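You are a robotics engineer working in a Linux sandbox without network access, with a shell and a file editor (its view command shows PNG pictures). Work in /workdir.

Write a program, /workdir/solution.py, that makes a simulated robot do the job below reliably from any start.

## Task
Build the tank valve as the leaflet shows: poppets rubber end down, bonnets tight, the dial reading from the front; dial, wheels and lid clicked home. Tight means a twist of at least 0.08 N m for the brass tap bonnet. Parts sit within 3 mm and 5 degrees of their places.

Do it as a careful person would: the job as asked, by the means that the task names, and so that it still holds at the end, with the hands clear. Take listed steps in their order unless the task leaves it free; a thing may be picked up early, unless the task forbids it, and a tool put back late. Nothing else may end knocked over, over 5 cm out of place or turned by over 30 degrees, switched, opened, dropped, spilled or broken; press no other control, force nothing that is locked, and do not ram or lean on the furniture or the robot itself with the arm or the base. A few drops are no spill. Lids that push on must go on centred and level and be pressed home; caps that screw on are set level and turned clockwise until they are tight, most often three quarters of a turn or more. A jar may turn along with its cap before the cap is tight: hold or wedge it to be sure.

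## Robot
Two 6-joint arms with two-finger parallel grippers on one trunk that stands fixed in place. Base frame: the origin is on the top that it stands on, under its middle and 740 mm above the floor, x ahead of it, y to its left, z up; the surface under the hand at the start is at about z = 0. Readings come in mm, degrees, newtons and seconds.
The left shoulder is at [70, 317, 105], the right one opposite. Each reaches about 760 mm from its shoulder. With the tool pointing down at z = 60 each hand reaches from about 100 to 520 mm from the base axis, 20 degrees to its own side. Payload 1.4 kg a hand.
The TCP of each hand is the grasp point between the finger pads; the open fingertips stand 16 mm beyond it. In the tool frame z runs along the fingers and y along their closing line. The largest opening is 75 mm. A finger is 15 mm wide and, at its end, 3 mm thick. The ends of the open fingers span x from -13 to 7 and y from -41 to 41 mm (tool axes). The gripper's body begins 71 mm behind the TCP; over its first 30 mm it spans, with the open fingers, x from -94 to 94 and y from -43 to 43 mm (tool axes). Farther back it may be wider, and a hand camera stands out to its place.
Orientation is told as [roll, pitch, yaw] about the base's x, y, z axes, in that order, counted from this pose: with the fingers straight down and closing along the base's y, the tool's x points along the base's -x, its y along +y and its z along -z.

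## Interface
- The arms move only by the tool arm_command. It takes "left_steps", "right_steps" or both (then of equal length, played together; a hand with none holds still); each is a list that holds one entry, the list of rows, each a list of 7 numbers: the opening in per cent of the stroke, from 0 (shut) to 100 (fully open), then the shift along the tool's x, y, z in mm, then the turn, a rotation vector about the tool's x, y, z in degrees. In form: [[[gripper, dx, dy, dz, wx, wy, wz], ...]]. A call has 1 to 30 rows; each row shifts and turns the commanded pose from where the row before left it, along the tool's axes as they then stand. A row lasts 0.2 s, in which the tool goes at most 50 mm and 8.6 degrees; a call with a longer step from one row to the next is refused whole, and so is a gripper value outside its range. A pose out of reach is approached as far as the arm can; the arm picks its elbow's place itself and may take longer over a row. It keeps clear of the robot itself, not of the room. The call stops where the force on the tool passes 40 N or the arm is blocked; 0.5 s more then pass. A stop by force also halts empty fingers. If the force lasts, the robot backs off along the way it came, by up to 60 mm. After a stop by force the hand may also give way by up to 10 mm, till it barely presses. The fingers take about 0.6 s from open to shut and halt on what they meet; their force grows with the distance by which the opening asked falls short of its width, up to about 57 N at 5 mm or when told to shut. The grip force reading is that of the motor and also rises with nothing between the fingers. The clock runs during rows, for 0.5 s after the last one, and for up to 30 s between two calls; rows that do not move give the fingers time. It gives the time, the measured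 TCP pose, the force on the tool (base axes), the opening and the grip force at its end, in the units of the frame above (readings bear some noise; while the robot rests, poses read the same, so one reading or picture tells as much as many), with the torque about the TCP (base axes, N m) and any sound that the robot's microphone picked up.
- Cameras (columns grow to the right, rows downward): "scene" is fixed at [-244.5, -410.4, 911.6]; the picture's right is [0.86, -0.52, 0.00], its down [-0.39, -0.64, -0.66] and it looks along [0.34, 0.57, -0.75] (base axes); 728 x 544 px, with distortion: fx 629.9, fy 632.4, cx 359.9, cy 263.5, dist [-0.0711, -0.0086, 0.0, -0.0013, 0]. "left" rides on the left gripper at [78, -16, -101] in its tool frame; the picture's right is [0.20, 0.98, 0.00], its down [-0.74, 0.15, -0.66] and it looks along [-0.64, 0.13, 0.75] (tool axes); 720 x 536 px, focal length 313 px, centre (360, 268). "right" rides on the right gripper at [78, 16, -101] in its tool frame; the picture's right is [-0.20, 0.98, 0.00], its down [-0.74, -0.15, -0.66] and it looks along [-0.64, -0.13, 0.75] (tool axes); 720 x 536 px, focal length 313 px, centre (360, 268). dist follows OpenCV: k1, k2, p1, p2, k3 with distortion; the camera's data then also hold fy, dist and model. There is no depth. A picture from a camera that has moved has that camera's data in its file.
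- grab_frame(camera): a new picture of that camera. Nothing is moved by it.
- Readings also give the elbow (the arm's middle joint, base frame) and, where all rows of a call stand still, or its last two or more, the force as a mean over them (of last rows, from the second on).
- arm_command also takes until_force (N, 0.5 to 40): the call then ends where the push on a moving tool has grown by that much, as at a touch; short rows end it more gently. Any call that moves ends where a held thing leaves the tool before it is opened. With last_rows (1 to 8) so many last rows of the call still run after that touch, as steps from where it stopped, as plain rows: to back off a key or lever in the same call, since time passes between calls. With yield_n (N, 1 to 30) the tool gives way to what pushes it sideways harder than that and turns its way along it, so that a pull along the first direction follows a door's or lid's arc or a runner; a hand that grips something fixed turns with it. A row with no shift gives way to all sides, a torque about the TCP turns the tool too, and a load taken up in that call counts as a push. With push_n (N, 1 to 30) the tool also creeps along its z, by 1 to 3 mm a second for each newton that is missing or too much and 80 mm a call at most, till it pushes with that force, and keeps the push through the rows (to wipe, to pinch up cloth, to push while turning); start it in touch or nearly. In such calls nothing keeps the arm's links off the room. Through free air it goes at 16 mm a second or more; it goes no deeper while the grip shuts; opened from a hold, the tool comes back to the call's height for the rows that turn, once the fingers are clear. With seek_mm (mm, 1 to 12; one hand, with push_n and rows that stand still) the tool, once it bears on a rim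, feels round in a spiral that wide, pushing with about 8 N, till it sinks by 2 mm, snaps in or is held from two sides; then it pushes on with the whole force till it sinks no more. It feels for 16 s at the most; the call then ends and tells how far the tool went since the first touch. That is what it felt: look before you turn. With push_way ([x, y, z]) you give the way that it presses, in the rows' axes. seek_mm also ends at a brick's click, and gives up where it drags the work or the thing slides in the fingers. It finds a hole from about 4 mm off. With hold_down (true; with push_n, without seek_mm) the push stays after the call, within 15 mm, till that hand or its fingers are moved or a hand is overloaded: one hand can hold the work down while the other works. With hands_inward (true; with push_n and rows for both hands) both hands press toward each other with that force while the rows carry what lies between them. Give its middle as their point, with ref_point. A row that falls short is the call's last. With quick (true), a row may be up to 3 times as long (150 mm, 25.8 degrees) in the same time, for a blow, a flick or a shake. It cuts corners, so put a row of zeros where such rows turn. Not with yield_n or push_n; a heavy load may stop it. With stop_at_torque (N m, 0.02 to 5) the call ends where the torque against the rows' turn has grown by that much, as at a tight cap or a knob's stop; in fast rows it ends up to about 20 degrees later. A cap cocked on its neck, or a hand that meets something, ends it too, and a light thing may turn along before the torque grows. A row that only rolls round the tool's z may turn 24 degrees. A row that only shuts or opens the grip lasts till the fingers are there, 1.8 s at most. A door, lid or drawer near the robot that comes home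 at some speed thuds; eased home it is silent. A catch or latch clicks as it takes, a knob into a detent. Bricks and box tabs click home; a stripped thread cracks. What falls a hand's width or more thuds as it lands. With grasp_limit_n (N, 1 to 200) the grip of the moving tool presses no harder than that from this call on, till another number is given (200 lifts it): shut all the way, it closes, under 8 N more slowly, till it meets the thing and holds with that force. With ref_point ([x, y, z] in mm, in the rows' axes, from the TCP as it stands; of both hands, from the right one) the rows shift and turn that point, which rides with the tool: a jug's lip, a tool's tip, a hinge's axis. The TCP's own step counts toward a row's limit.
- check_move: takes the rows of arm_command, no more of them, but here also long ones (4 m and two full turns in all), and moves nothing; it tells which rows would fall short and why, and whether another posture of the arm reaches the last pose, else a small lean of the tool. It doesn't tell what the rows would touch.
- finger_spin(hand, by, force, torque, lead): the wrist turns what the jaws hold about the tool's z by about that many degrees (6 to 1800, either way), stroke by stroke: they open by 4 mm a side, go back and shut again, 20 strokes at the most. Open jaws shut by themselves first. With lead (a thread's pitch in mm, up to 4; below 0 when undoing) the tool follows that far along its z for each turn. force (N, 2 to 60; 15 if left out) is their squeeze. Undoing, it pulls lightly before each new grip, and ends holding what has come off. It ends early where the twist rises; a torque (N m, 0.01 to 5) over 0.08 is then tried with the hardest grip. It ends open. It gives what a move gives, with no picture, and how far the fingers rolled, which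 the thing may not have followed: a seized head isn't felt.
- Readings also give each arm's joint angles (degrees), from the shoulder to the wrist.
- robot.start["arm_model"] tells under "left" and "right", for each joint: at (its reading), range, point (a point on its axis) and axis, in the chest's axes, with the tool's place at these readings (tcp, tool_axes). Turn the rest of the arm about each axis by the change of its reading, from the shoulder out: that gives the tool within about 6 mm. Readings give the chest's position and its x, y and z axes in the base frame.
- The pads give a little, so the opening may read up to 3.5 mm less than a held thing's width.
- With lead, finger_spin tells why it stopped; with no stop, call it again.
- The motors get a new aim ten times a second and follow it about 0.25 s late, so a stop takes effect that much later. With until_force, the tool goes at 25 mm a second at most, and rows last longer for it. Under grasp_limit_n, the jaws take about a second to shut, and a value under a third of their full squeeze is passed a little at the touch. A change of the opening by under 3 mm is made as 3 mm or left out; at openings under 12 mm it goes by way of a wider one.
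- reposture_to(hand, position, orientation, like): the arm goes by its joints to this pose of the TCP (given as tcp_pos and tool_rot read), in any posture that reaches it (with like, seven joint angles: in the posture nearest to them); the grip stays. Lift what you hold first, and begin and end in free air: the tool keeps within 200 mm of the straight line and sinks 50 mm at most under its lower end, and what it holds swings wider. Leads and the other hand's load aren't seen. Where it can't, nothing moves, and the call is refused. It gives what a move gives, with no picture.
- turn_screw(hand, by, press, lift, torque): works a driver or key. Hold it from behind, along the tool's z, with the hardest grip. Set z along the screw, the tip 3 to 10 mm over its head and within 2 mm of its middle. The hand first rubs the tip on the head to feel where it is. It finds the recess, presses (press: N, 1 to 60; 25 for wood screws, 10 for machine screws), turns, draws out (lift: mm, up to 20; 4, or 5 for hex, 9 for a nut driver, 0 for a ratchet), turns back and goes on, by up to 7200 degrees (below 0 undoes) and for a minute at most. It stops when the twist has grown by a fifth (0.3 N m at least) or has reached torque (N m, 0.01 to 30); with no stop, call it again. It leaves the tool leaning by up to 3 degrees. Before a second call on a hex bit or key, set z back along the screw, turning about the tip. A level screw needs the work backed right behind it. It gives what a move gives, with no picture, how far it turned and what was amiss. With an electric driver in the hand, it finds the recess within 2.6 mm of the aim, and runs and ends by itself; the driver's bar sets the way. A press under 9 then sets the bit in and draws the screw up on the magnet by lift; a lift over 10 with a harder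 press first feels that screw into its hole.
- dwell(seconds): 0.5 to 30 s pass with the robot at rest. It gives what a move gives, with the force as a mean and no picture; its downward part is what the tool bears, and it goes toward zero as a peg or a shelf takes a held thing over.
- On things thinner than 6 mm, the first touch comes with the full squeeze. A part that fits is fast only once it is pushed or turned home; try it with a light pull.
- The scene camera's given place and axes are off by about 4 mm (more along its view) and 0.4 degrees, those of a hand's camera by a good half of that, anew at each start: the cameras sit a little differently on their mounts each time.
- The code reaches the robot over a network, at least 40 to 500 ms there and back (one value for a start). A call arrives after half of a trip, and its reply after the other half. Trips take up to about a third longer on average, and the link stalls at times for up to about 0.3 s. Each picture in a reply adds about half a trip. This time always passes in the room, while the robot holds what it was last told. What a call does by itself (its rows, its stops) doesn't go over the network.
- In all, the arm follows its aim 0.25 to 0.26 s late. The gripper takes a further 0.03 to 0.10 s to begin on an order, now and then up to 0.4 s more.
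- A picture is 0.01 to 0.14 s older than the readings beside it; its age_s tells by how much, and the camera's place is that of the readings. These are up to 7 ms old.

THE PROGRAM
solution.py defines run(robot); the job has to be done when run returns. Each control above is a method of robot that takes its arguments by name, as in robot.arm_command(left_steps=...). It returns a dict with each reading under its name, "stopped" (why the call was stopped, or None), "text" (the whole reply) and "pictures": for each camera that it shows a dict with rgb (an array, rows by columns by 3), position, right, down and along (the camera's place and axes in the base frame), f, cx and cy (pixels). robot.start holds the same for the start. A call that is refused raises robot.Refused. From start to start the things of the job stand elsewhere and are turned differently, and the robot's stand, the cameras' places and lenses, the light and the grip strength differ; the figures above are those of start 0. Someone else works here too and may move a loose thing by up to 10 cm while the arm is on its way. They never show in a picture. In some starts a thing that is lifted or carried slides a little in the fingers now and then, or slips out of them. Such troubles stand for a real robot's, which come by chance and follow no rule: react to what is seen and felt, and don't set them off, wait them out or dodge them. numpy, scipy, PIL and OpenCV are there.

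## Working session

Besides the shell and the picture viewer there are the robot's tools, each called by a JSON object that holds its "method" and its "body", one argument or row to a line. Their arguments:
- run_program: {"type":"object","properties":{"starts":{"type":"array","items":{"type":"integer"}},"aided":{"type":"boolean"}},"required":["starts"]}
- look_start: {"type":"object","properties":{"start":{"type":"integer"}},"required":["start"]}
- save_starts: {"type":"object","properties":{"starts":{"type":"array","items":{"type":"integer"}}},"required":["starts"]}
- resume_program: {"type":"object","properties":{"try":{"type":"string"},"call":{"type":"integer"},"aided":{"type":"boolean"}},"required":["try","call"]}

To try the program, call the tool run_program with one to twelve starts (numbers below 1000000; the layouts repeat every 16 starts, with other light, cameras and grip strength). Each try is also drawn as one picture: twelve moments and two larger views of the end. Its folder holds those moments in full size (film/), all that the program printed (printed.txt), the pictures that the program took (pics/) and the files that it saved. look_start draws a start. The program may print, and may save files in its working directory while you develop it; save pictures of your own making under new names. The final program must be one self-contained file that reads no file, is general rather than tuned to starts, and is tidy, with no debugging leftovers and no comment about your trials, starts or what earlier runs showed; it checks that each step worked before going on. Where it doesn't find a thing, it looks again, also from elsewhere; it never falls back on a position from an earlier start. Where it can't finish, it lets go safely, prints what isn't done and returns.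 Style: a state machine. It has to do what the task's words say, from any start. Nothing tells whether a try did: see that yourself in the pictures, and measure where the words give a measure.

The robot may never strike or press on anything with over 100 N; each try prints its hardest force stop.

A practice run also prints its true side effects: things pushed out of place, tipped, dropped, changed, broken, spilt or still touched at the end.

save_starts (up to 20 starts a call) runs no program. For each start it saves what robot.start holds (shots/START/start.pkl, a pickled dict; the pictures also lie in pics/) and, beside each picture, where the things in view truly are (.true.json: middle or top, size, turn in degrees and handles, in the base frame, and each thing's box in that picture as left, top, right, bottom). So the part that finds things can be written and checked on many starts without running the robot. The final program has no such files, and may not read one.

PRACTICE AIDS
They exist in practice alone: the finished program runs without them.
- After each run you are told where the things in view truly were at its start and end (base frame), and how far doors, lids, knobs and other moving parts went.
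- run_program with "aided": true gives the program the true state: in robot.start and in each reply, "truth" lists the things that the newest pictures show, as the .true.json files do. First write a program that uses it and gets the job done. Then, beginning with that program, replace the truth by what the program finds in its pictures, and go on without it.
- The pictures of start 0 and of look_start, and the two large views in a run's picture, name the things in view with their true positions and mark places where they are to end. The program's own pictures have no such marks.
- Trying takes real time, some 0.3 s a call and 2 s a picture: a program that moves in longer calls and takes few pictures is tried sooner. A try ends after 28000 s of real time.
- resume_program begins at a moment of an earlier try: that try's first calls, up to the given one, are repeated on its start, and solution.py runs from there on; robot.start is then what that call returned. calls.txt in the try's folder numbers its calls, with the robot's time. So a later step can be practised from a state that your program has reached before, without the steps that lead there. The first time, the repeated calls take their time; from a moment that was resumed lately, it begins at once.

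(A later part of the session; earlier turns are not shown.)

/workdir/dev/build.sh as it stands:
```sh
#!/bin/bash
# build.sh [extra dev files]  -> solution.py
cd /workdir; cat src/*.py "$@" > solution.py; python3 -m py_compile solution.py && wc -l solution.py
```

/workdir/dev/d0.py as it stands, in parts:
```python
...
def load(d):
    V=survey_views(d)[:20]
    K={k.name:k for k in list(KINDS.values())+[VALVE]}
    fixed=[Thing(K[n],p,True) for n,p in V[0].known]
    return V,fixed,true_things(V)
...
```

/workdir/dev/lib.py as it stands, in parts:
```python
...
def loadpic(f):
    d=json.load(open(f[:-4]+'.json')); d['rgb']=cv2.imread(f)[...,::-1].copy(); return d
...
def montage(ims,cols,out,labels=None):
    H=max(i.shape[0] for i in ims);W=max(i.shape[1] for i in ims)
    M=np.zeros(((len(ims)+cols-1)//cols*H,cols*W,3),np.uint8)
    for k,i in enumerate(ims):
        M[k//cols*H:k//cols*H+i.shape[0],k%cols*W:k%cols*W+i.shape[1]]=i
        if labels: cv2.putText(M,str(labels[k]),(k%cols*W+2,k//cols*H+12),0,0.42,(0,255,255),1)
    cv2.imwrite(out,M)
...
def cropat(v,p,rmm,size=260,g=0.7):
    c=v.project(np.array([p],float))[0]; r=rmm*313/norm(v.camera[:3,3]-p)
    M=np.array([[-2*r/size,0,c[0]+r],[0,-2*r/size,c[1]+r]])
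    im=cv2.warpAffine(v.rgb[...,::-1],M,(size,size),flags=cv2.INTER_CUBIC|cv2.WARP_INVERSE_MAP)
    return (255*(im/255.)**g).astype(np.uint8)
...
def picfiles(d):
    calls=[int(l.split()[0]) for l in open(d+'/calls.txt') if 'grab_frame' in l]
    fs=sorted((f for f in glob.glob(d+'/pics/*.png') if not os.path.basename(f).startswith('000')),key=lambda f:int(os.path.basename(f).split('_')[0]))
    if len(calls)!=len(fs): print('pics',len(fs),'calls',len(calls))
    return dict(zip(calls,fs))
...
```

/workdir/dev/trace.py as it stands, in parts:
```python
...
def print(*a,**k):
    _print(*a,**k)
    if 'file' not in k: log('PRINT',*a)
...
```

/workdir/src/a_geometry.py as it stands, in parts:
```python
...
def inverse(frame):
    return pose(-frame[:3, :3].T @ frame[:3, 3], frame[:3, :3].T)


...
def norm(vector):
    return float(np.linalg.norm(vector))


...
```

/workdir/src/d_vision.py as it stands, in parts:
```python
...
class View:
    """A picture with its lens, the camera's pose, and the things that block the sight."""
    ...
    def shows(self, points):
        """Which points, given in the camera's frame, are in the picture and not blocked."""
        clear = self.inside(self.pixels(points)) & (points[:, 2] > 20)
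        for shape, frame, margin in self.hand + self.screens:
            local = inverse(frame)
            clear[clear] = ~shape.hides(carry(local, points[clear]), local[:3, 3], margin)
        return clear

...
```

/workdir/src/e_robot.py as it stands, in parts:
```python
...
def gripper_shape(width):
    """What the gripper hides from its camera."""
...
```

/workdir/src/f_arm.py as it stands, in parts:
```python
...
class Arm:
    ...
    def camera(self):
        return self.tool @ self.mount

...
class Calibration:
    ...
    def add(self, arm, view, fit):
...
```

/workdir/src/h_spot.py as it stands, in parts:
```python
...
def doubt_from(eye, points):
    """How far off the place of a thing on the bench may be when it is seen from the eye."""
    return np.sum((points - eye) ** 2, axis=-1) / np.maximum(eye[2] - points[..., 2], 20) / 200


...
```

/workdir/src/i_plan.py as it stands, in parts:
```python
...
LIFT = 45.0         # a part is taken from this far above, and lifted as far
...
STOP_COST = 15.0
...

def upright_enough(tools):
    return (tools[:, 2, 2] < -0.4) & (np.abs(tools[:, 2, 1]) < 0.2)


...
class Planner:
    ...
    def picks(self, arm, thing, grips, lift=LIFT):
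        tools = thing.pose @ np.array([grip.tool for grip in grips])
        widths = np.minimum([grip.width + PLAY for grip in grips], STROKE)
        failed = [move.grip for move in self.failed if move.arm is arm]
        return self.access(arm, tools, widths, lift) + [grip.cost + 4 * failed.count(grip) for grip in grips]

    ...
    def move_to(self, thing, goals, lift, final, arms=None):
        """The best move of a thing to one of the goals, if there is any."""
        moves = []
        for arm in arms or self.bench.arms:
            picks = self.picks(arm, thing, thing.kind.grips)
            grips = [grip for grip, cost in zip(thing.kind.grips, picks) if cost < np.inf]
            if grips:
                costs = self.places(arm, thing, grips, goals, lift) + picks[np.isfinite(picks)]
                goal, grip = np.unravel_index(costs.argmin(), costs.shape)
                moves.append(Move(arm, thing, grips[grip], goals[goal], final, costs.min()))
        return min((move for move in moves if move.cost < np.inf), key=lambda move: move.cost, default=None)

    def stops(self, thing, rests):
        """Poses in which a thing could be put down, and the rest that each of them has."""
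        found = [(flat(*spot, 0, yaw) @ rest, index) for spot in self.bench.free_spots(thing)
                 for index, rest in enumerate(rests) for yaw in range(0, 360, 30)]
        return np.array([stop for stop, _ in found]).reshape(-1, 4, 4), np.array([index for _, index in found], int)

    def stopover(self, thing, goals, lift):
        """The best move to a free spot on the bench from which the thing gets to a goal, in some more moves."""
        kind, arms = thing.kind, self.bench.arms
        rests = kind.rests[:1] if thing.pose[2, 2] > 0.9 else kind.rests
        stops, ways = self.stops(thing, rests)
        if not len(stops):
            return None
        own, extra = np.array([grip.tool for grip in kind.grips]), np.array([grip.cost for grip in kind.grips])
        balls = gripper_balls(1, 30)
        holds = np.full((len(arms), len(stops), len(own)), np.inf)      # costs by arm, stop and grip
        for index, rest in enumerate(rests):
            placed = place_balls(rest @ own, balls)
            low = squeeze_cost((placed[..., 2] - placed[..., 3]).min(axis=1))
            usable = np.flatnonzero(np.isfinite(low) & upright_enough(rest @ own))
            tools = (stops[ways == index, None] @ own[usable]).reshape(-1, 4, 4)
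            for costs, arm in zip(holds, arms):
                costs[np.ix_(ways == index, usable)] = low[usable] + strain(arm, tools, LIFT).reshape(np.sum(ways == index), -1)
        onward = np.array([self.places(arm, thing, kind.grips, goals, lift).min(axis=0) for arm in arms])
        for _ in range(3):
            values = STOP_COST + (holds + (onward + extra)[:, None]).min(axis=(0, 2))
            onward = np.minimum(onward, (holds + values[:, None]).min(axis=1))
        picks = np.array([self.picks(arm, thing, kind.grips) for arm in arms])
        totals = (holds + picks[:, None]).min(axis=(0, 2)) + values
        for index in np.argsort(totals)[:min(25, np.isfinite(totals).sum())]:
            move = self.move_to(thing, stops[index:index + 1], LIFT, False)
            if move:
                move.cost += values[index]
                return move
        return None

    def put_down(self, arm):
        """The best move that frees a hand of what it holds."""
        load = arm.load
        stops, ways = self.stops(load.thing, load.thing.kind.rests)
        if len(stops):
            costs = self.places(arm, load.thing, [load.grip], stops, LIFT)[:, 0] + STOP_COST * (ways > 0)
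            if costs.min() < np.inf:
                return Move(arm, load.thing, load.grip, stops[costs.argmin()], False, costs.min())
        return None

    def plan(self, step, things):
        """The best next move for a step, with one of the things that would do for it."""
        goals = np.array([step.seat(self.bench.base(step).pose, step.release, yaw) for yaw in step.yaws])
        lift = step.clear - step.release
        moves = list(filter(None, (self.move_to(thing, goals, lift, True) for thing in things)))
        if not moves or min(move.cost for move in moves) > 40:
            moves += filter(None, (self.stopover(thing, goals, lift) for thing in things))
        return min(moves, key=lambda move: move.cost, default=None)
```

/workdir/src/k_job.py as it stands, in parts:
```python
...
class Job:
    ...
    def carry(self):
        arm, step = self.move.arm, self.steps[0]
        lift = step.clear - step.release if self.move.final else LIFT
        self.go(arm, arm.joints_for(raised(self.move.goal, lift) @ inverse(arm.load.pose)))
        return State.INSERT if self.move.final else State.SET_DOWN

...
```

```bash
cd /workdir && python3 - <<'E'
import re
s=open('src/i_plan.py').read()
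old=s[s.index("        for index in np.argsort(totals)[:min(25"):s.index("    def put_down")]
new='''        moves = []
        for index in np.argsort(totals)[:min(40, np.isfinite(totals).sum())]:
            if any(move.cost < totals[index] + 5 for move in moves):
                break
            move = self.move_to(thing, stops[index:index + 1], LIFT, False)
            if move:
                now, thing.pose = thing.pose, stops[index]
                move.cost += STOP_COST + np.min([self.picks(arm, thing, kind.grips) for arm in arms] + onward)
                thing.pose = now
                moves.append(move)
        return cheapest(moves)

'''
s=s.replace(old,new)
s=s.replace('''        return min((move for move in moves if move.cost < np.inf), key=lambda move: move.cost, default=None)
''','''        return cheapest(moves)
''')
s=s.replace('''        moves = list(filter(None, (self.move_to(thing, goals, lift, True) for thing in things)))
        if not moves or min(move.cost for move in moves) > 40:
            moves += filter(None, (self.stopover(thing, goals, lift) for thing in things))
        return min(moves, key=lambda move: move.cost, default=None)
''','''        direct = cheapest(self.move_to(thing, goals, lift, True) for thing in things)
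        if direct and direct.cost < 40:
            return direct
        return cheapest([direct] + [self.stopover(thing, goals, lift) for thing in things])
''')
s=s.replace('''def upright_enough(tools):''','''def cheapest(moves):
    return min((move for move in moves if move and move.cost < np.inf), key=lambda move: move.cost, default=None)


def upright_enough(tools):''')
open('src/i_plan.py','w').write(s)
E
time OMP_NUM_THREADS=1 python3 dev/g1.py 0 5 6 11 12 13 2>&1 | grep -E "==|RELAY|NO PLAN|none|Error|line|cost +(2[0-9]|[3-9][0-9])" | cut -c1-150; dev/build.sh dev/trace.py
```

```text
== 0 valve [315.52 250.52   0.     0.     0.     0.15]
  left bonnet      left  cost  22.7 from [228. 584.] tilt 30/60 bite 4  0.1s
  right bonnet     left  cost  58.0 from [255. 500.] tilt 0/0 bite 4 RELAY [106. 518.  11.] 0.6s
  right bonnet     left  cost  22.6 from [106. 518.] tilt 30/60 bite 4  0.1s
== 5 valve [ 315.93 -301.22    0.      0.      0.      0.12]
  right bonnet     right cost  58.0 from [182.  26.] tilt 0/0 bite 4 RELAY [106.  98.  11.] 1.1s
  right bonnet     right cost  22.6 from [106.  98.] tilt 30/60 bite 4  0.1s
== 6 valve [ 314.81 -199.31    0.      0.      0.     -0.06]
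  right bonnet     left  cost  47.7 from [280. 169.] tilt 52/38 bite 4 RELAY [120. 120.   0.] 0.8s
== 11 valve [315.43   0.21   0.     0.     0.     0.02]
  right bonnet     left  cost  58.4 from [235. 298.] tilt 8/8 bite 4 RELAY [314. 188.  11.] 0.9s
  right bonnet     right cost  22.8 from [314. 188.] tilt 30/60 bite 4  0.1s
== 12 valve [ 316.32 -100.4     0.      0.      0.     -0.21]
  left bonnet      right cost  22.7 from [162.  97.] tilt 30/60 bite 4  0.1s
  right bonnet     left  cost  58.5 from [358. 174.] tilt 0/0 bite 4 RELAY [120. 106.  11.] 0.7s
  right bonnet     right cost  23.2 from [120. 106.] tilt 38/52 bite 4  0.1s
  right hose stub  right cost  23.7 from [ 148. -333.] tilt 15/15 bite 5 RELAY [ 270. -420.    0.] 0.2s
== 13 valve [314.61   0.36   0.     0.     0.    -0.05]
  right bonnet     left  cost  40.5 from [145. 350.] tilt 30/60 bite 4  0.7s
  left hose stub   right cost  20.9 from [ 414. -225.] tilt 0/0 bite 4.0 RELAY [ 210. -210.    0.] 0.6s
2172 solution.py
real	0m19.033s
user	0m34.261s
sys	0m1.043s
```

{"method": "run_program", "body": {
  "starts": [96,97,98,99,100,101,102,104]
}}

```text
start 96: the program ran to its end; ended at 393 s after 133 calls; force stops 0; side effects: none; picture: runs/015_start96/film.png
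truly, at the start (base frame, mm): tap poppet middle [156.0, 453.0, 24.0], turned -73.0 degrees; tap poppet middle [168.0, 415.0, 24.0], turned -73.0 degrees; gauge magnet rotor middle [340.0, 667.0, 10.0], turned -47.0 degrees; yellow valve housing middle [380.0, 0.0, 38.0], turned -169.0 degrees; vent hose stub middle [245.0, 59.0, 19.0], turned 179.0 degrees; vent hose stub middle [126.0, -158.0, 19.0], turned -62.0 degrees; brass tap bonnet middle [268.0, 510.0, 11.0], turned 38.0 degrees; red hand wheel middle [478.0, 231.0, 8.0], turned -73.0 degrees; brass tap bonnet middle [217.0, 573.0, 11.0], turned -135.0 degrees; green hand wheel middle [89.0, 641.0, 8.0], turned -93.0 degrees; level dial middle [302.0, 571.0, 8.0], turned -82.0 degrees; clear housing lid middle [426.0, 495.0, 14.0], turned -82.0 degrees; small drilled block middle [162.0, 434.0, 11.0], turned -73.0 degrees
truly, at the end (base frame, mm): tap poppet middle [329.0, 277.0, 76.0], turned -133.0 degrees; tap poppet middle [168.0, 415.0, 24.0], turned -73.0 degrees; gauge magnet rotor middle [340.0, 667.0, 10.0], turned -47.0 degrees; yellow valve housing middle [380.0, 0.0, 38.0], turned -169.0 degrees; vent hose stub middle [245.0, 59.0, 19.0], turned 179.0 degrees; vent hose stub middle [126.0, -158.0, 19.0], turned -62.0 degrees; brass tap bonnet middle [268.0, 510.0, 11.0], turned 38.0 degrees; red hand wheel middle [478.0, 231.0, 8.0], turned -73.0 degrees; brass tap bonnet middle [217.0, 573.0, 11.0], turned -135.0 degrees; green hand wheel middle [89.0, 641.0, 8.0], turned -93.0 degrees; level dial middle [302.0, 571.0, 8.0], turned -82.0 degrees; clear housing lid middle [426.0, 495.0, 14.0], turned -82.0 degrees
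Setback: the right arm did not arrive (stopped in row 9 (right hand): the arm was blocked (forearm on something outside); the commanded pose is now the measured one)
The right poppet is nowhere to be seen.
Not done: right poppet, left bonnet, right bonnet, rotor, dial, red wheel, green wheel, housing, left hose stub, right hose stub, lid

start 97: the program ran to its end; ended at 903 s after 332 calls; force stops 0; side effects: none; picture: runs/015_start97/film.png
truly, at the start (base frame, mm): tap poppet middle [187.0, -86.0, 24.0], turned -94.0 degrees; yellow valve housing middle [135.0, -530.0, 38.0], turned 45.0 degrees; vent hose stub middle [374.0, -459.0, 19.0], turned 172.0 degrees; vent hose stub middle [199.0, -747.0, 19.0], turned 72.0 degrees; brass tap bonnet middle [275.0, -43.0, 16.0], turned -129.0 degrees; red hand wheel middle [406.0, -183.0, 8.0], turned 66.0 degrees; brass tap bonnet middle [188.0, 34.0, 11.0], turned 152.0 degrees; green hand wheel middle [382.0, 188.0, 8.0], turned -90.0 degrees; level dial middle [358.0, 63.0, 8.0], turned -79.0 degrees; clear housing lid middle [520.0, 37.0, 14.0], turned -76.0 degrees; tank valve leaflet middle [596.0, -353.0, 133.0], turned -91.0 degrees; small drilled block middle [186.0, -106.0, 11.0], turned -94.0 degrees
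truly, at the end (base frame, mm): tap poppet middle [329.0, -273.0, 76.0], turned -64.0 degrees; tap poppet middle [329.0, -327.0, 76.0], turned 142.0 degrees; gauge magnet rotor middle [293.0, -300.0, 72.0], turned -8.0 degrees; yellow valve housing middle [315.0, -300.0, 78.0], turned 90.0 degrees; vent hose stub middle [316.0, -377.0, 97.0], turned -90.0 degrees; vent hose stub middle [316.0, -222.0, 97.0], turned 90.0 degrees; brass tap bonnet middle [329.0, -273.0, 88.0], turned 180.0 degrees; red hand wheel middle [329.0, -273.0, 101.0], turned 60.0 degrees; brass tap bonnet middle [329.0, -327.0, 88.0], turned -133.0 degrees; green hand wheel middle [329.0, -327.0, 101.0], turned -30.0 degrees; level dial middle [293.0, -300.0, 82.0], turned -89.0 degrees; clear housing lid middle [315.0, -300.0, 123.0], turned -90.0 degrees
The valve is built.

start 98: the program did not end by itself; ended at 105 s after 39 calls; force stops 0; side effects: none; picture: runs/015_start98/film.png
truly, at the start (base frame, mm): tap poppet middle [125.0, 6.0, 24.0], turned -77.0 degrees; tap poppet middle [171.0, -82.0, 14.0], turned -155.0 degrees; gauge magnet rotor middle [362.0, 300.0, 10.0], turned 77.0 degrees; yellow valve housing middle [378.0, -347.0, 38.0], turned 87.0 degrees; vent hose stub middle [236.0, -237.0, 19.0], turned 119.0 degrees; vent hose stub middle [350.0, -483.0, 19.0], turned 30.0 degrees; brass tap bonnet middle [319.0, 83.0, 16.0], turned -98.0 degrees; red hand wheel middle [455.0, 4.0, 8.0], turned 51.0 degrees; brass tap bonnet middle [154.0, 176.0, 16.0], turned -51.0 degrees; green hand wheel middle [278.0, 326.0, 8.0], turned 77.0 degrees; level dial middle [318.0, 187.0, 8.0], turned 148.0 degrees; clear housing lid middle [455.0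, 144.0, 14.0], turned 33.0 degrees; tank valve leaflet middle [578.0, -278.0, 133.0], turned -89.0 degrees; small drilled block middle [129.0, -14.0, 11.0], turned -77.0 degrees
truly, at the end (base frame, mm): tap poppet middle [125.0, 6.0, 24.0], turned -77.0 degrees; tap poppet middle [171.0, -82.0, 14.0], turned -155.0 degrees; gauge magnet rotor middle [362.0, 300.0, 10.0], turned 77.0 degrees; yellow valve housing middle [378.0, -347.0, 38.0], turned 87.0 degrees; vent hose stub middle [236.0, -237.0, 19.0], turned 119.0 degrees; vent hose stub middle [350.0, -483.0, 19.0], turned 30.0 degrees; brass tap bonnet middle [154.0, 176.0, 16.0], turned -51.0 degrees; green hand wheel middle [278.0, 326.0, 8.0], turned 77.0 degrees; clear housing lid middle [455.0, 144.0, 14.0], turned 33.0 degrees; small drilled block middle [129.0, -14.0, 11.0], turned -77.0 degrees

start 99: the program ran to its end; ended at 1013 s after 313 calls; force stops 0; side effects: none; picture: runs/015_start99/film.png
truly, at the start (base frame, mm): tap poppet middle [174.0, 80.0, 24.0], turned -76.0 degrees; tap poppet middle [192.0, -69.0, 14.0], turned 35.0 degrees; gauge magnet rotor middle [414.0, 0.0, 10.0], turned -63.0 degrees; yellow valve housing middle [425.0, -323.0, 38.0], turned -149.0 degrees; vent hose stub middle [406.0, -459.0, 19.0], turned 43.0 degrees; vent hose stub middle [125.0, -496.0, 19.0], turned -94.0 degrees; brass tap bonnet middle [328.0, 185.0, 16.0], turned -104.0 degrees; red hand wheel middle [129.0, -86.0, 8.0], turned -86.0 degrees; green hand wheel middle [50.0, 98.0, 8.0], turned 27.0 degrees; level dial middle [321.0, 236.0, 8.0], turned -94.0 degrees; clear housing lid middle [446.0, 119.0, 14.0], turned 174.0 degrees; tank valve leaflet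 middle [653.0, -135.0, 133.0], turned -91.0 degrees; small drilled block middle [179.0, 60.0, 11.0], turned -76.0 degrees
truly, at the end (base frame, mm): yellow valve housing middle [425.0, -323.0, 38.0], turned -149.0 degrees; vent hose stub middle [406.0, -459.0, 19.0], turned 43.0 degrees; vent hose stub middle [125.0, -496.0, 19.0], turned -94.0 degrees; brass tap bonnet middle [329.0, -73.0, 88.0], turned 121.0 degrees; red hand wheel middle [329.0, -73.0, 101.0], turned -102.0 degrees; brass tap bonnet middle [329.0, -127.0, 88.0], turned 28.0 degrees; green hand wheel middle [30.0, 181.0, 17.0], turned -95.0 degrees; level dial middle [293.0, -100.0, 82.0], turned -89.0 degrees; clear housing lid middle [446.0, 119.0, 14.0], turned 174.0 degrees
Setback: the green wheel has slipped out of the fingers
Setback: there is no clear way for the right arm
Setback: there is no clear way for the right arm
Setback: there is no clear way for the right arm
Setback: there is no clear way for the right arm
Setback: there is no clear way for the left arm
Setback: there is no clear way for the left arm
Setback: there is no clear way for the left arm
Setback: there is no clear way for the left arm
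Setback: there is no clear way for the left arm
Setback: there is no clear way for the left arm
Setback: there is no clear way for the left arm
Not done: green wheel, housing, left hose stub, right hose stub, lid

start 100: the program ran to its end; ended at 1043 s after 359 calls; force stops 0; side effects: none; picture: runs/015_start100/film.png
truly, at the start (base frame, mm): tap poppet middle [352.0, 145.0, 24.0], turned -69.0 degrees; tap poppet middle [366.0, 108.0, 24.0], turned -69.0 degrees; yellow valve housing middle [429.0, -302.0, 38.0], turned -80.0 degrees; vent hose stub middle [143.0, -159.0, 19.0], turned 24.0 degrees; vent hose stub middle [276.0, -590.0, 19.0], turned 37.0 degrees; brass tap bonnet middle [162.0, 96.0, 16.0], turned -123.0 degrees; red hand wheel middle [219.0, 57.0, 8.0], turned 32.0 degrees; brass tap bonnet middle [311.0, 212.0, 11.0], turned -179.0 degrees; green hand wheel middle [169.0, 227.0, 8.0], turned -150.0 degrees; level dial middle [410.0, 297.0, 8.0], turned -120.0 degrees; clear housing lid middle [593.0, 174.0, 14.0], turned -88.0 degrees; small drilled block middle [359.0, 126.0, 11.0], turned -69.0 degrees; tank valve leaflet middle [667.0, -224.0, 133.0], turned -90.0 degrees
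truly, at the end (base frame, mm): yellow valve housing middle [429.0, -302.0, 38.0], turned -80.0 degrees; vent hose stub middle [143.0, -159.0, 19.0], turned 24.0 degrees; vent hose stub middle [276.0, -590.0, 19.0], turned 37.0 degrees; brass tap bonnet middle [329.0, -73.0, 88.0], turned -164.0 degrees; red hand wheel middle [320.0, -99.0, 79.0], turned -73.0 degrees; brass tap bonnet middle [329.0, -127.0, 88.0], turned -178.0 degrees; level dial middle [293.0, -100.0, 82.0], turned -89.0 degrees; clear housing lid middle [593.0, 174.0, 14.0], turned -88.0 degrees
Setback: the red wheel has not stayed in its place
The red wheel is nowhere to be seen.
Not done: red wheel, green wheel, housing, left hose stub, right hose stub, lid

start 101: the program ran to its end; ended at 1004 s after 289 calls; force stops 0; side effects: none; picture: runs/015_start101/film.png
truly, at the start (base frame, mm): tap poppet middle [276.0, -59.0, 24.0], turned -54.0 degrees; tap poppet middle [357.0, -152.0, 14.0], turned -14.0 degrees; gauge magnet rotor middle [356.0, 123.0, 10.0], turned -149.0 degrees; yellow valve housing middle [150.0, -520.0, 38.0], turned -148.0 degrees; vent hose stub middle [402.0, -553.0, 19.0], turned -39.0 degrees; vent hose stub middle [499.0, -360.0, 19.0], turned 6.0 degrees; brass tap bonnet middle [166.0, 28.0, 11.0], turned 174.0 degrees; brass tap bonnet middle [262.0, 18.0, 16.0], turned -57.0 degrees; green hand wheel middle [467.0, 64.0, 8.0], turned 99.0 degrees; level dial middle [255.0, 75.0, 8.0], turned 20.0 degrees; clear housing lid middle [457.0, -83.0, 14.0], turned 179.0 degrees; tank valve leaflet middle [660.0, -353.0, 133.0], turned -89.0 degrees; small drilled block middle [287.0, -75.0, 11.0], turned -54.0 degrees
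truly, at the end (base frame, mm): gauge magnet rotor middle [294.0, -297.0, 79.0], turned 13.0 degrees; yellow valve housing middle [150.0, -520.0, 38.0], turned -148.0 degrees; vent hose stub middle [402.0, -553.0, 19.0], turned -39.0 degrees; vent hose stub middle [499.0, -360.0, 19.0], turned 6.0 degrees; brass tap bonnet middle [329.0, -327.0, 88.0], turned -137.0 degrees; red hand wheel middle [262.0, -166.0, 8.0], turned 27.0 degrees; brass tap bonnet middle [329.0, -273.0, 88.0], turned -90.0 degrees; green hand wheel middle [467.0, 64.0, 8.0], turned 99.0 degrees; clear housing lid middle [457.0, -83.0, 14.0], turned 179.0 degrees
Setback: the rotor has not stayed in its place
The rotor is nowhere to be seen.
Not done: rotor, dial, red wheel, green wheel, housing, left hose stub, right hose stub, lid

start 102: the program ran to its end; ended at 1184 s after 446 calls; force stops 0; side effects: none; picture: runs/015_start102/film.png
truly, at the start (base frame, mm): tap poppet middle [168.0, -63.0, 24.0], turned -96.0 degrees; tap poppet middle [281.0, -34.0, 14.0], turned 34.0 degrees; gauge magnet rotor middle [289.0, 95.0, 10.0], turned -34.0 degrees; yellow valve housing middle [107.0, -619.0, 38.0], turned -116.0 degrees; vent hose stub middle [303.0, -653.0, 19.0], turned 57.0 degrees; vent hose stub middle [243.0, -303.0, 19.0], turned -65.0 degrees; brass tap bonnet middle [294.0, 15.0, 16.0], turned -74.0 degrees; red hand wheel middle [507.0, -83.0, 8.0], turned -110.0 degrees; brass tap bonnet middle [266.0, 176.0, 11.0], turned 154.0 degrees; green hand wheel middle [203.0, 80.0, 8.0], turned 170.0 degrees; level dial middle [402.0, 35.0, 8.0], turned -96.0 degrees; clear housing lid middle [556.0, 137.0, 14.0], turned -109.0 degrees; tank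 valve leaflet middle [537.0, -414.0, 133.0], turned -98.0 degrees; small drilled block middle [166.0, -82.0, 11.0], turned -96.0 degrees
truly, at the end (base frame, mm): yellow valve housing middle [315.0, -200.0, 78.0], turned -90.0 degrees; vent hose stub middle [347.0, -516.0, 17.0], turned 167.0 degrees; vent hose stub middle [315.0, -278.0, 97.0], turned -91.0 degrees; brass tap bonnet middle [329.0, -173.0, 88.0], turned -165.0 degrees; red hand wheel middle [329.0, -173.0, 101.0], turned -90.0 degrees; brass tap bonnet middle [329.0, -227.0, 88.0], turned -13.0 degrees; green hand wheel middle [329.0, -227.0, 101.0], turned 119.0 degrees; level dial middle [293.0, -200.0, 82.0], turned -90.0 degrees; clear housing lid middle [556.0, 137.0, 14.0], turned -109.0 degrees
Setback: the housing has slipped out of the fingers
Setback: the hose stub has slipped out of the fingers
Setback: no arm can bring the left hose stub to its place
Setback: there is no clear way for the left arm
Setback: there is no clear way for the left arm
Setback: there is no clear way for the left arm
The right hose stub is nowhere to be seen.
Not done: right hose stub, lid

start 104: the program ran to its end; ended at 387 s after 147 calls; force stops 0; side effects: none; picture: runs/015_start104/film.png
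truly, at the start (base frame, mm): tap poppet middle [304.0, 209.0, 24.0], turned -58.0 degrees; tap poppet middle [239.0, 108.0, 14.0], turned -70.0 degrees; gauge magnet rotor middle [447.0, 79.0, 10.0], turned -122.0 degrees; yellow valve housing middle [422.0, -243.0, 38.0], turned 71.0 degrees; vent hose stub middle [294.0, -362.0, 19.0], turned -177.0 degrees; vent hose stub middle [158.0, -210.0, 19.0], turned -14.0 degrees; red hand wheel middle [160.0, 91.0, 8.0], turned 33.0 degrees; brass tap bonnet middle [172.0, 406.0, 11.0], turned -15.0 degrees; green hand wheel middle [463.0, 196.0, 8.0], turned 21.0 degrees; level dial middle [382.0, 410.0, 8.0], turned 67.0 degrees; clear housing lid middle [519.0, 334.0, 14.0], turned 18.0 degrees; small drilled block middle [315.0, 192.0, 11.0], turned -58.0 degrees; tank valve leaflet middle [662.0, -111.0, 133.0], turned -92.0 degrees
truly, at the end (base frame, mm): tap poppet middle [329.0, 27.0, 76.0], turned 18.0 degrees; tap poppet middle [239.0, 108.0, 14.0], turned -70.0 degrees; gauge magnet rotor middle [447.0, 79.0, 10.0], turned -122.0 degrees; yellow valve housing middle [422.0, -243.0, 38.0], turned 71.0 degrees; vent hose stub middle [294.0, -362.0, 19.0], turned -177.0 degrees; vent hose stub middle [158.0, -210.0, 19.0], turned -14.0 degrees; brass tap bonnet middle [180.0, 203.0, 16.0], turned -97.0 degrees; brass tap bonnet middle [172.0, 406.0, 11.0], turned -15.0 degrees; green hand wheel middle [463.0, 196.0, 8.0], turned 21.0 degrees; level dial middle [382.0, 410.0, 8.0], turned 67.0 degrees; clear housing lid middle [519.0, 334.0, 14.0], turned 18.0 degrees; small drilled block middle [315.0, 192.0, 11.0], turned -58.0 degrees
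Setback: the left arm did not arrive (None)
The right poppet is nowhere to be seen.
Not done: right poppet, left bonnet, right bonnet, rotor, dial, red wheel, green wheel, housing, left hose stub, right hose stub, lid
```

```bash
cd /workdir && cat runs/015_start98/printed.txt | tail -5; tail -8 runs/015_start98/log.txt | cut -c1-250; ls runs/015_start98; tail -3 runs/015_start98/calls.txt | cut -c1-300; echo; grep -v "lag mm" runs/015_start96/log.txt | cut -c1-230 | awk 'NR>25' | grep -v " arm [lr] " | head -120
```

```text
 123 c35     view 13 leads [] missing ['green wheel', 'hose stub', 'rotor']
 125 c35     view 35 leads [] missing ['green wheel', 'hose stub', 'rotor']
 132 c36     view 36 leads [('green wheel', 0.65, [284.0, 331.0]), ('rotor', 0.73, [368.0, 303.0])] missing ['green wheel', 'hose stub', 'rotor']
 132 c36  SURVEY
 134 c37        arm r 13  t99 tcp [284.3, -301.5, 432.1] F [0.1, 0.2, -1.5] w 15.2
 134 c37             lag mm [-0.5 -1.5  0.7]
 138 c38        arm l 14  t103 tcp [315.5, 316.3, 201.4] F [-1.9, -0.8, -1.3] w 15.3
 143 c38             lag mm [1.8 2.2 0.1]
calls.txt
film
film.png
log.txt
pics
printed.txt
solution.py
37 99.1 s arm_command
38 102.6 s arm_command
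39 105.3 s grab_frame

  72 c34     FOUND in 24 bonnet [266.5 509.7  11. ] tilt 90 yaw 36 doubt 4.1
  72 c34     FOUND in 24 hose stub [245.5  59.4  18.9] tilt 0 yaw 179 doubt 1.4
  72 c34     view 24 leads [('dial', 0.79, [301.0, 570.0]), ('bonnet', 0.57, [216.0, 571.0]), ('rotor', 0.62, [338.0, 665.0])] missing ['drilled block', 'dial', 'green wheel', 'bonnet', 'hose stub', 'rotor', 'poppet']
  77 c34     view 22 leads [('dial', 0.78, [302.0, 571.0]), ('rotor', 0.62, [339.0, 666.0])] missing ['drilled block', 'dial', 'green wheel', 'bonnet', 'hose stub', 'rotor', 'poppet']
  81 c34     view 17 leads [] missing ['drilled block', 'dial', 'green wheel', 'bonnet', 'hose stub', 'rotor', 'poppet']
  87 c34     FOUND in 11 drilled block [161.5 434.2  11. ] tilt 0 yaw 107 doubt 2.4
  87 c34     FOUND in 11 poppet [155.8 453.9  23.8] tilt 0 yaw -0 doubt 2.7
  87 c34     view 11 leads [] missing ['dial', 'green wheel', 'bonnet', 'hose stub', 'rotor', 'poppet']
  92 c34     view 15 leads [] missing ['dial', 'green wheel', 'bonnet', 'hose stub', 'rotor', 'poppet']
  96 c34     view 28 leads [('dial', 0.78, [305.0, 571.0]), ('bonnet', 0.54, [218.0, 576.0]), ('rotor', 0.49, [342.0, 660.0])] missing ['dial', 'green wheel', 'bonnet', 'hose stub', 'rotor', 'poppet']
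 100 c34     view 34 leads [] missing ['dial', 'green wheel', 'bonnet', 'hose stub', 'rotor', 'poppet']
 104 c34     view 9 leads [('hose stub', 0.4, [121.0, -132.0])] missing ['dial', 'green wheel', 'bonnet', 'hose stub', 'rotor', 'poppet']
 110 c34     view 26 leads [('dial', 0.77, [305.0, 571.0]), ('bonnet', 0.52, [223.0, 578.0]), ('rotor', 0.53, [342.0, 659.0])] missing ['dial', 'green wheel', 'bonnet', 'hose stub', 'rotor', 'poppet']
 117 c34     view 13 leads [] missing ['dial', 'green wheel', 'bonnet', 'hose stub', 'rotor', 'poppet']
 121 c34     view 19 leads [] missing ['dial', 'green wheel', 'bonnet', 'hose stub', 'rotor', 'poppet']
 126 c34     view 30 leads [('dial', 0.78, [303.0, 570.0]), ('bonnet', 0.68, [217.0, 572.0]), ('rotor', 0.56, [340.0, 665.0])] missing ['dial', 'green wheel', 'bonnet', 'hose stub', 'rotor', 'poppet']
 132 c34     view 32 leads [('rotor', 0.46, [245.0, 70.0])] missing ['dial', 'green wheel', 'bonnet', 'hose stub', 'rotor', 'poppet']
 140 c35     view 35 leads [('green wheel', 0.71, [83.0, 642.0]), ('bonnet', 0.57, [210.0, 576.0]), ('rotor', 0.71, [332.0, 670.0]), ('poppet', 0.54, [328.0, 669.0]), ('poppet', 0.44, [162.0, 416.0]), ('poppet', 0.39, [118.0, 452.
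 140 c35  SURVEY
 145 c38     confirm bonnet True at [267.6 513.1  11.1] tilt 90 yaw -171 doubt 1.5 scores [0.62, 0.62, 0.62, 0.41]
 148 c38     FOUND in 38 dial [302.2 573.6   7.5] tilt 0 yaw 7 doubt 1.7
 148 c38     FOUND in 38 rotor [340.2 671.   10.1] tilt 0 yaw 0 doubt 2.3
 148 c38     view 38 leads [('green wheel', 0.51, [89.0, 645.0]), ('bonnet', 0.49, [216.0, 577.0])] missing ['green wheel', 'bonnet', 'hose stub', 'poppet']
 148 c38  SURVEY
1371 c41     FOUND in 41 hose stub [ 126.  -157.7   18.9] tilt 0 yaw -62 doubt 1.2
1371 c41     view 41 leads [('hose stub', 0.4, [75.0, 215.0])] missing ['green wheel', 'bonnet', 'poppet']
1371 c41  SURVEY
1375 c44     confirm drilled block True at [162.1 436.1  11.5] tilt 0 yaw 107 doubt 1.3 scores [0.75, 0.75, 0.75, 0.34]
1375 c44     FOUND in 44 green wheel [ 89.2 644.4   8. ] tilt 0 yaw 12 doubt 2.6
1375 c44     FOUND in 44 bonnet [217.2 576.8  11. ] tilt 90 yaw -136 doubt 2.3
1375 c44     view 44 leads [('poppet', 0.42, [168.0, 417.0])] missing ['poppet']
1375 c44  SURVEY
1379 c46     view 46 leads [('poppet', 0.6, [328.0, 669.0])] missing ['poppet']
1380 c47     view 47 leads [] missing ['poppet']
1380 c47  SURVEY
1382 c49     view 49 leads [] missing ['poppet']
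1382 c49  SURVEY
1387 c52     view 52 leads [] missing ['poppet']
1387 c52  SURVEY
1391 c55     view 55 leads [] missing ['poppet']
1391 c55  SURVEY
1394 c57     view 57 leads [('poppet', 0.59, [328.0, 669.0]), ('poppet', 0.49, [162.0, 417.0])] missing ['poppet']
1396 c58     view 58 leads [] missing ['poppet']
1396 c58  SURVEY
1399 c60     view 60 leads [] missing ['poppet']
1399 c60  SURVEY
1402 c62     view 62 leads [('poppet', 0.45, [168.0, 419.0])] missing ['poppet']
1402 c62  SURVEY
1407 c64     confirm housing True at [380.9  -2.5  38.1] tilt 1 yaw 101 doubt 1.6 scores [0.73, 0.73, 0.73, 0.49]
1407 c64     view 64 leads [] missing ['poppet']
1407 c64  SURVEY
1411 c66     view 66 leads [('poppet', 0.59, [328.0, 669.0]), ('poppet', 0.45, [163.0, 417.0]), ('poppet', 0.41, [118.0, 452.0])] missing ['poppet']
1412 c67     view 67 leads [] missing ['poppet']
1412 c67  SURVEY
1417 c70     view 70 leads [('poppet', 0.46, [339.0, 660.0])] missing ['poppet']
1417 c70  SURVEY
1421 c73     view 73 leads [] missing ['poppet']
1421 c73  SURVEY
1424 c76     view 76 leads [] missing ['poppet']
1424 c76  SURVEY
1424 c76  PLAN
1425 c76  MOVE left poppet left cost 3.5 from [155.8 453.9  23.8] tilt 0/0 w 12 bite 4 final
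1425 c76  APPROACH
1427 c78     confirm poppet True at [156.6 455.8  23.8] tilt 0 yaw -0 doubt 1.0 scores [0.47, 0.46]
1427 c78  GRASP
1432 c84     load poppet q0.80 79 at [157.  455.   68.8] tilt 0.2 yaw 0.0
1432 c84        in hand [-0.3 -0.1 -1.2  0.1  0.2 -0.2]
1432 c84  CARRY
1434 c85  INSERT
1435 c86     load poppet q0.80 77 at [330.6 280.1 114.5] tilt 0.3 yaw -60.0
1435 c86        in hand [-0.4  0.1 -1.4  0.2  0.3 -0.2]
1435 c86     base valve q0.78 1052 at [317.2 251.   39. ] tilt 0.6 yaw 0.1
1435 c86        base off [ 1.1  0.5  0.5  0.  -0.6  0.1]
1435 c86        over seat [-1.7  1.2 99.8 -0.3  0.4 -0.1]
1437 c88     load poppet q0.81 76 at [330.2 277.2  94.3] tilt 0.5 yaw -60.0
1437 c88        in hand [-0.3  0.1 -1.4  0.2  0.3 -0.2]
1437 c88     base valve q0.78 1105 at [316.8 250.5  38.9] tilt 0.7 yaw -0.1
1437 c88        base off [ 0.7 -0.1  0.4  0.1 -0.7 -0.1]
1437 c88        over seat [ 0.1 -0.1 79.6 -0.1  0.1  0.1]
1440 c92  CHECK
1441 c93     base valve q0.79 1056 at [316.6 251.1  38.8] tilt 0.6 yaw 0.0
1441 c93        base off [ 0.6  0.6  0.3  0.1 -0.6  0. ]
1441 c93     check poppet q0.75 83 at [329.7 277.8  76.7] tilt 0.7 yaw -59.8
1441 c93        off [-0.1  0.1  0.6 -0.4 -0.6 -0.1]
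1441 c93  SURVEY
1445 c96     view 96 leads [('poppet', 0.59, [328.0, 669.0]), ('poppet', 0.48, [163.0, 417.0])] missing ['poppet']
1446 c97     view 97 leads [] missing ['poppet']
1446 c97  SURVEY
1451 c100    view 100 leads [] missing ['poppet']
1451 c100 SURVEY
1453 c102    view 102 leads [] missing ['poppet']
1453 c102 SURVEY
1456 c104    view 104 leads [] missing ['poppet']
1456 c104 SURVEY
1460 c107    view 107 leads [('poppet', 0.59, [328.0, 669.0]), ('poppet', 0.46, [163.0, 417.0])] missing ['poppet']
1461 c108    view 108 leads [] missing ['poppet']
1461 c108 SURVEY
1465 c111    view 111 leads [] missing ['poppet']
1465 c111 SURVEY
1470 c114    view 114 leads [] missing ['poppet']
1470 c114 SURVEY
1472 c116    view 116 leads [('poppet', 0.42, [247.0, 40.0])] missing ['poppet']
1472 c116 SURVEY
1475 c118    view 118 leads [('poppet', 0.59, [328.0, 669.0]), ('poppet', 0.48, [163.0, 416.0])] missing ['poppet']
1476 c119    view 119 leads [] missing ['poppet']
1476 c119 SURVEY
1479 c121    view 121 leads [] missing ['poppet']
1479 c121 SURVEY
1481 c123    view 123 leads [] missing ['poppet']
1481 c123 SURVEY
1484 c125    view 125 leads [] missing ['poppet']
1484 c125 SURVEY
1485 c126 PRINT Setback: the right arm did not arrive (stopped in row 9 (right hand): the arm was blocked (forearm on something outside); the commanded pose is now the measured one)
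1485 c126 RECOVER
1485 c126 SURVEY
1489 c129    view 129 leads [] missing ['poppet']
1489 c129 SURVEY
1493 c132    view 132 leads [] missing ['poppet']
1493 c132 SURVEY
1493 c132 PRINT The right poppet is nowhere to be seen.
```

```bash
cd /workdir; free -m; cat /sys/fs/cgroup/memory.max /sys/fs/cgroup/memory.peak /sys/fs/cgroup/memory.events 2>/dev/null; df -h /workdir | tail -1; du -sh runs; for d in runs/015_start*; do echo $d $(awk '{t=$1+0; if (t-p>40) printf "[%d->%d %s] ",p,t,$2; if(t>0)p=t} END{print p}' $d/log.txt); done
```

```text
               total        used        free      shared  buff/cache   available
Mem:            3984         350        3518          13         339        3634
Swap:              0           0           0
/dev/vda        252G  3.1G   79G   4% /
1.6G	runs
runs/015_start100 [133->1354 c35] 1846
runs/015_start101 [144->816 c53] [822->1030 c54] [1061->1366 c55] 1770
runs/015_start102 [128->1357 c35] 1961
runs/015_start104 [147->1371 c38] 1506
runs/015_start96 [158->890 c40] [892->1371 c41] 1494
runs/015_start97 [146->1367 c44] 1779
runs/015_start98 143
runs/015_start99 [144->877 c37] [878->1357 c38] 1798
```

```bash
cd /workdir && cat dev/lib.py && cat dev/d0.py dev/sv.py
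```

```text
"""loads src/*.py into this namespace + dev helpers"""
import glob,json,pickle,os,sys,time
for _f in sorted(glob.glob('/workdir/src/*.py')):
    exec(compile(open(_f).read(),_f,'exec'))
np.set_printoptions(precision=2, suppress=True, linewidth=220)
def loadpic(f):
    d=json.load(open(f[:-4]+'.json')); d['rgb']=cv2.imread(f)[...,::-1].copy(); return d
def overlay(view,items,crop=None,sc=3,gamma=0.8,pad=12,size=None):
    """items: (shape, placed in camera frame[, colour])"""
    outs=[view.outline(it[0],it[1],gap=4/sc)[1] for it in items]
    if crop is None:
        a=np.vstack(outs)
        if len(a)==0: a=np.array([[360,200.]])
        crop=np.r_[np.maximum(a.min(0)-pad,0),np.minimum(a.max(0)+pad,view.rgb.shape[1::-1])].astype(int)
    crop=np.array(crop)
    if size: sc=size/max(crop[2]-crop[0],crop[3]-crop[1])
    im=cv2.resize(view.rgb[crop[1]:crop[3],crop[0]:crop[2],::-1],None,fx=sc,fy=sc,interpolation=cv2.INTER_CUBIC if sc>=1 else cv2.INTER_AREA)
    im=(255*(im/255.)**gamma).astype(np.uint8)
    for it,px in zip(items,outs):
        for u in (px-crop[:2]+.5)*sc-.5:
            x,y=int(round(u[0])),int(round(u[1]))
            if 0<=x<im.shape[1] and 0<=y<im.shape[0]: im[y,x]=it[2] if len(it)>2 else (255,255,0)
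    return im
def montage(ims,cols,out,labels=None):
    H=max(i.shape[0] for i in ims);W=max(i.shape[1] for i in ims)
    M=np.zeros(((len(ims)+cols-1)//cols*H,cols*W,3),np.uint8)
    for k,i in enumerate(ims):
        M[k//cols*H:k//cols*H+i.shape[0],k%cols*W:k%cols*W+i.shape[1]]=i
        if labels: cv2.putText(M,str(labels[k]),(k%cols*W+2,k//cols*H+12),0,0.42,(0,255,255),1)
    cv2.imwrite(out,M)
def truth(st):
    T={}
    for f in glob.glob(f'/workdir/shots/{st}/pics/*.true.json'):
        for t in json.load(open(f))['things']: T[t['name'],tuple(t['centre'])]=t
    return list(T.values())
def mkview(d):
    v=View(dict(rgb=d['rgb'],f=313,cx=360,cy=268,right=[1,0,0],down=[0,1,0],along=[0,0,1],position=[0,0,0]))
    v.camera=d['camera']; v.joints=d['joints']; v.hand=[(gripper_shape(round(d['width'])),inverse(d['mount']),1.5)]; v.tag=d['tag']; v.h=d['h']
    return v
def cropat(v,p,rmm,size=260,g=0.7):
    c=v.project(np.array([p],float))[0]; r=rmm*313/norm(v.camera[:3,3]-p)
    M=np.array([[-2*r/size,0,c[0]+r],[0,-2*r/size,c[1]+r]])
    im=cv2.warpAffine(v.rgb[...,::-1],M,(size,size),flags=cv2.INTER_CUBIC|cv2.WARP_INVERSE_MAP)
    return (255*(im/255.)**g).astype(np.uint8)
class FakeRobot:
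    def __init__(s,st): s.start=pickle.load(open(f'/workdir/shots/{st}/start.pkl','rb'))
def recal(path,st,log=False):
    """redo the calibration of a data.pkl; returns data with new cameras"""
    D=pickle.load(open(path,'rb')); r=FakeRobot(st%16); arms=[Arm(r,'left'),Arm(r,'right')]; valve=Thing(VALVE,D['valve']); cal=Calibration(arms,valve)
    for a in arms: a.sightings=list(D['cal'][a.name][1]); a.tcp_seen=D['cal'][a.name][2]
    t=time.time(); cal.errors=least_squares(cal.misses,cal.errors,loss='soft_l1',f_scale=2,x_scale=cal.SPREAD,ftol=1e-3).x; m=cal.misses(cal.errors)
    if log: print('cal %.2fs'%(time.time()-t),'cost',(m**2).sum().round(),len(m)-len(cal.errors),cal.errors.round(2))
    for d in D['views']:
        a=arms[d['h']=='right']; d['camera']=a.frames(d['joints'])[-1][0]@a.mount; d['mount']=a.mount
    D['valve']=valve.pose; D['arms']=arms
    return D
KINDS={'tap poppet':POPPET,'brass tap bonnet':BONNET,'gauge magnet rotor':ROTOR,'level dial':DIAL,'red hand wheel':RED_WHEEL,'green hand wheel':GREEN_WHEEL,'yellow valve housing':HOUSING,'vent hose stub':STUB,'clear housing lid':LID,'small drilled block':BLOCK,'tank valve leaflet':LEAFLET}
def thing_of(t):
    k=KINDS[t['name']]; base=flat(*t['centre'][:2],t['foot_top_z'][0],t['yaw']+{DIAL:90,RED_WHEEL:15,GREEN_WHEEL:15,HOUSING:90,LEAFLET:90}.get(k,0))
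    if t['tilt']>45: base=base@k.tumbles[0]
    return Thing(k,base,k is LEAFLET)
def picfiles(d):
    calls=[int(l.split()[0]) for l in open(d+'/calls.txt') if 'grab_frame' in l]
    fs=sorted((f for f in glob.glob(d+'/pics/*.png') if not os.path.basename(f).startswith('000')),key=lambda f:int(os.path.basename(f).split('_')[0]))
    if len(calls)!=len(fs): print('pics',len(fs),'calls',len(calls))
    return dict(zip(calls,fs))
def logged_view(d,call):
    x=[x for x in pickle.load(open(d+'/fits.pkl','rb'))['fits'] if x['call']==call][0]
    v=View(loadpic(picfiles(d)[call])); v.camera=x['camera']; v.hand=[(gripper_shape(round(x['width'])),inverse(x['mount']),1.5)]
    return v
class NoBench: things=[]
"""dataset of survey views with refined true things -> dev/ds.pkl (without images)"""
from sv import *
def true_things(V):
    T={}
    for v in V:
        for t in v.truth:
            if t['foot_top_z'][0]<35 and KINDS[t['name']] is not LEAFLET and not any(k[0]==t['name'] and norm(np.array(k[1])-t['centre'])<10 for k in T): T[t['name'],tuple(t['centre'])]=t
    return [thing_of(t) for t in T.values()]
def load(d):
    V=survey_views(d)[:20]
    K={k.name:k for k in list(KINDS.values())+[VALVE]}
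    fixed=[Thing(K[n],p,True) for n,p in V[0].known]
    return V,fixed,true_things(V)
if __name__=='__main__':
    kind=eval(sys.argv[1]); ims=[];labs=[]
    rng=np.random.default_rng(int(sys.argv[2]) if len(sys.argv)>2 else 0)
    for d in RUNS:
        V,fixed,T=load(d); b=NoBench(); b.things=fixed+T; E=Eyes(b); got=[]
        for v in V:
            for t in T:
                if t.kind is not kind: continue
                E.screen(v,t); dist=norm(t.middle-v.camera[:3,3])
                if v.shows(carry(inverse(v.camera)@t.pose,t.kind.shape.corners)).mean()>0.95 and dist<520: got.append((v,t,dist))
        for i in rng.permutation(len(got))[:int(os.environ.get("N",6))]:
            v,t,dist=got[i]; ims.append(cropat(v,t.middle,kind.shape.radius*1.5+12,size=120,g=.8)); labs.append(f"{d.split('start')[1]}/{v.call} {dist:.0f}")
    montage(ims,12,'v/a.png',labs)
from lib import *
def survey_views(d,upto=999):
    P=picfiles(d); out=[]
    for x in pickle.load(open(d+'/fits.pkl','rb'))['fits']:
        if x['tag']!='survey' or x['call']>upto: continue
        v=View(loadpic(P[x['call']])); v.camera=x['camera']; v.hand=[(gripper_shape(round(x['width'])),inverse(x['mount']),1.5)]
        v.truth=x['truth']; v.call=x['call']; v.known=x['things']; out.append(v)
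    return out
RUNS=sorted(glob.glob('/workdir/runs/01[34]_start*'),key=lambda d:int(d.split('start')[1]))
if __name__=='__main__':
    V=survey_views(sys.argv[1]); idx=[int(a) for a in sys.argv[2:]]
    montage([V[i].rgb[::-1,::-1,::-1].copy() for i in idx],2,'v/a.png',[V[i].call for i in idx])
```

```bash
cd /workdir && grep -n "poppet" runs/015_start104/log.txt | grep -E "FOUND|confirm|MOVE|check|PRINT|\('poppet'" | cut -c1-200 | head -40; grep -B6 -A3 "did not arrive" runs/015_start104/log.txt | cut -c1-200
```

```text
43:  56 c34     FOUND in 26 poppet [305.8 208.8  23.8] tilt 0 yaw 0 doubt 3.0
47:  59 c34     view 13 leads [('poppet', 0.51, [240.0, 108.0])] missing ['lid', 'dial', 'green wheel', 'bonnet', 'hose stub', 'poppet']
112:1400 c58     view 58 leads [('poppet', 0.4, [426.0, -198.0])] missing ['poppet']
116:1402 c60     view 60 leads [('poppet', 0.41, [569.0, -74.0])] missing ['poppet']
154:1429 c78  MOVE left poppet left cost 4.3 from [305.8 208.8  23.8] tilt 0/0 w 12 bite 4 final
160:1432 c81     confirm poppet True at [304.2 208.2  23.8] tilt 0 yaw 0 doubt 1.0 scores [0.55, 0.54]
216:1450 c102    check poppet q0.87 75 at [329.3  26.9  76.1] tilt 0.2 yaw 75.0
246:1468 c117    view 117 leads [('poppet', 0.42, [288.0, 223.0])] missing ['poppet']
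306:1505 c146 PRINT The right poppet is nowhere to be seen.
310:1506 c147 PRINT Not done: right poppet, left bonnet, right bonnet, rotor, dial, red wheel, green wheel, housing, left hose stub, right hose stub, lid
1476 c123       arm l 16  t323 tcp [186.2, -124.1, 187.4] F [0.5, -0.1, 0.5] w 15.0
1476 c123            lag mm [-1.9  1.7  2.2]
1477 c124    view 124 leads [] missing ['poppet']
1477 c124 SURVEY
1478 c125       arm l 10  t327 tcp [441.2, -70.0, 180.1] F [-0.2, -0.3, -0.6] w 15.0 left hand out of reach, approached as far as the arm can: row 8 (row 8: the arm can't take that pose from this post
1478 c125            lag mm [-33.6 -22.9   0.2]
1478 c125 PRINT Setback: the left arm did not arrive (None)
1478 c125 RECOVER
1478 c125 SURVEY
1479 c126       arm l 5  t329 tcp [493.7, 25.9, 158.5] F [2.3, -1.3, 1.3] w 15.0
```

```bash
cd /workdir && cat > dev/pv.py <<'E'
"""pv.py run_dir x y z [rmm] : crops of all logged views round a point"""
from lib import *
d=sys.argv[1]; p=np.array([float(a) for a in sys.argv[2:5]]); r=float(sys.argv[5]) if len(sys.argv)>5 else 35
lo,hi=[int(a) for a in os.environ.get('C','0-9999').split('-')]
P=picfiles(d); seen=set(); ims=[];labs=[]
for x in pickle.load(open(d+'/fits.pkl','rb'))['fits']:
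    if x['call'] in seen or x['call'] not in P or not lo<=x['call']<=hi: continue
    seen.add(x['call']); v=View(loadpic(P[x['call']])); v.camera=x['camera']
    if x['h']!='scene': v.hand=[(gripper_shape(round(x['width'])),inverse(x['mount']),1.5)]
    if not v.shows(carry(inverse(v.camera),p[None]))[0]: continue
    dist=norm(v.camera[:3,3]-p)
    if dist>float(os.environ.get('D',480)): continue
    ims.append(cropat(v,p,r,size=int(os.environ.get('SZ',180)),g=.8)); labs.append(f"{x['call']} {x['h'][0]} d{dist:.0f} u{doubt_from(v.camera[:3,3],p):.1f}")
n=int(os.environ.get('N',24)); montage(ims[:n],1440//int(os.environ.get('SZ',180)),os.environ.get('O','v/a.png'),labs[:n]); print(len(ims))
E
OMP_NUM_THREADS=1 python3 dev/pv.py runs/015_start104 239 108 14; O=v/b.png OMP_NUM_THREADS=1 python3 dev/pv.py runs/015_start96 168 415 24 45; grep "c125 " runs/015_start104/log.txt | head -1 | cut -c100-600
```

```text
15
10
of reach, approached as far as the arm can: row 8 (row 8: the arm can't take that pose from this posture; short by 11.0 mm and 2.0 degrees)
```

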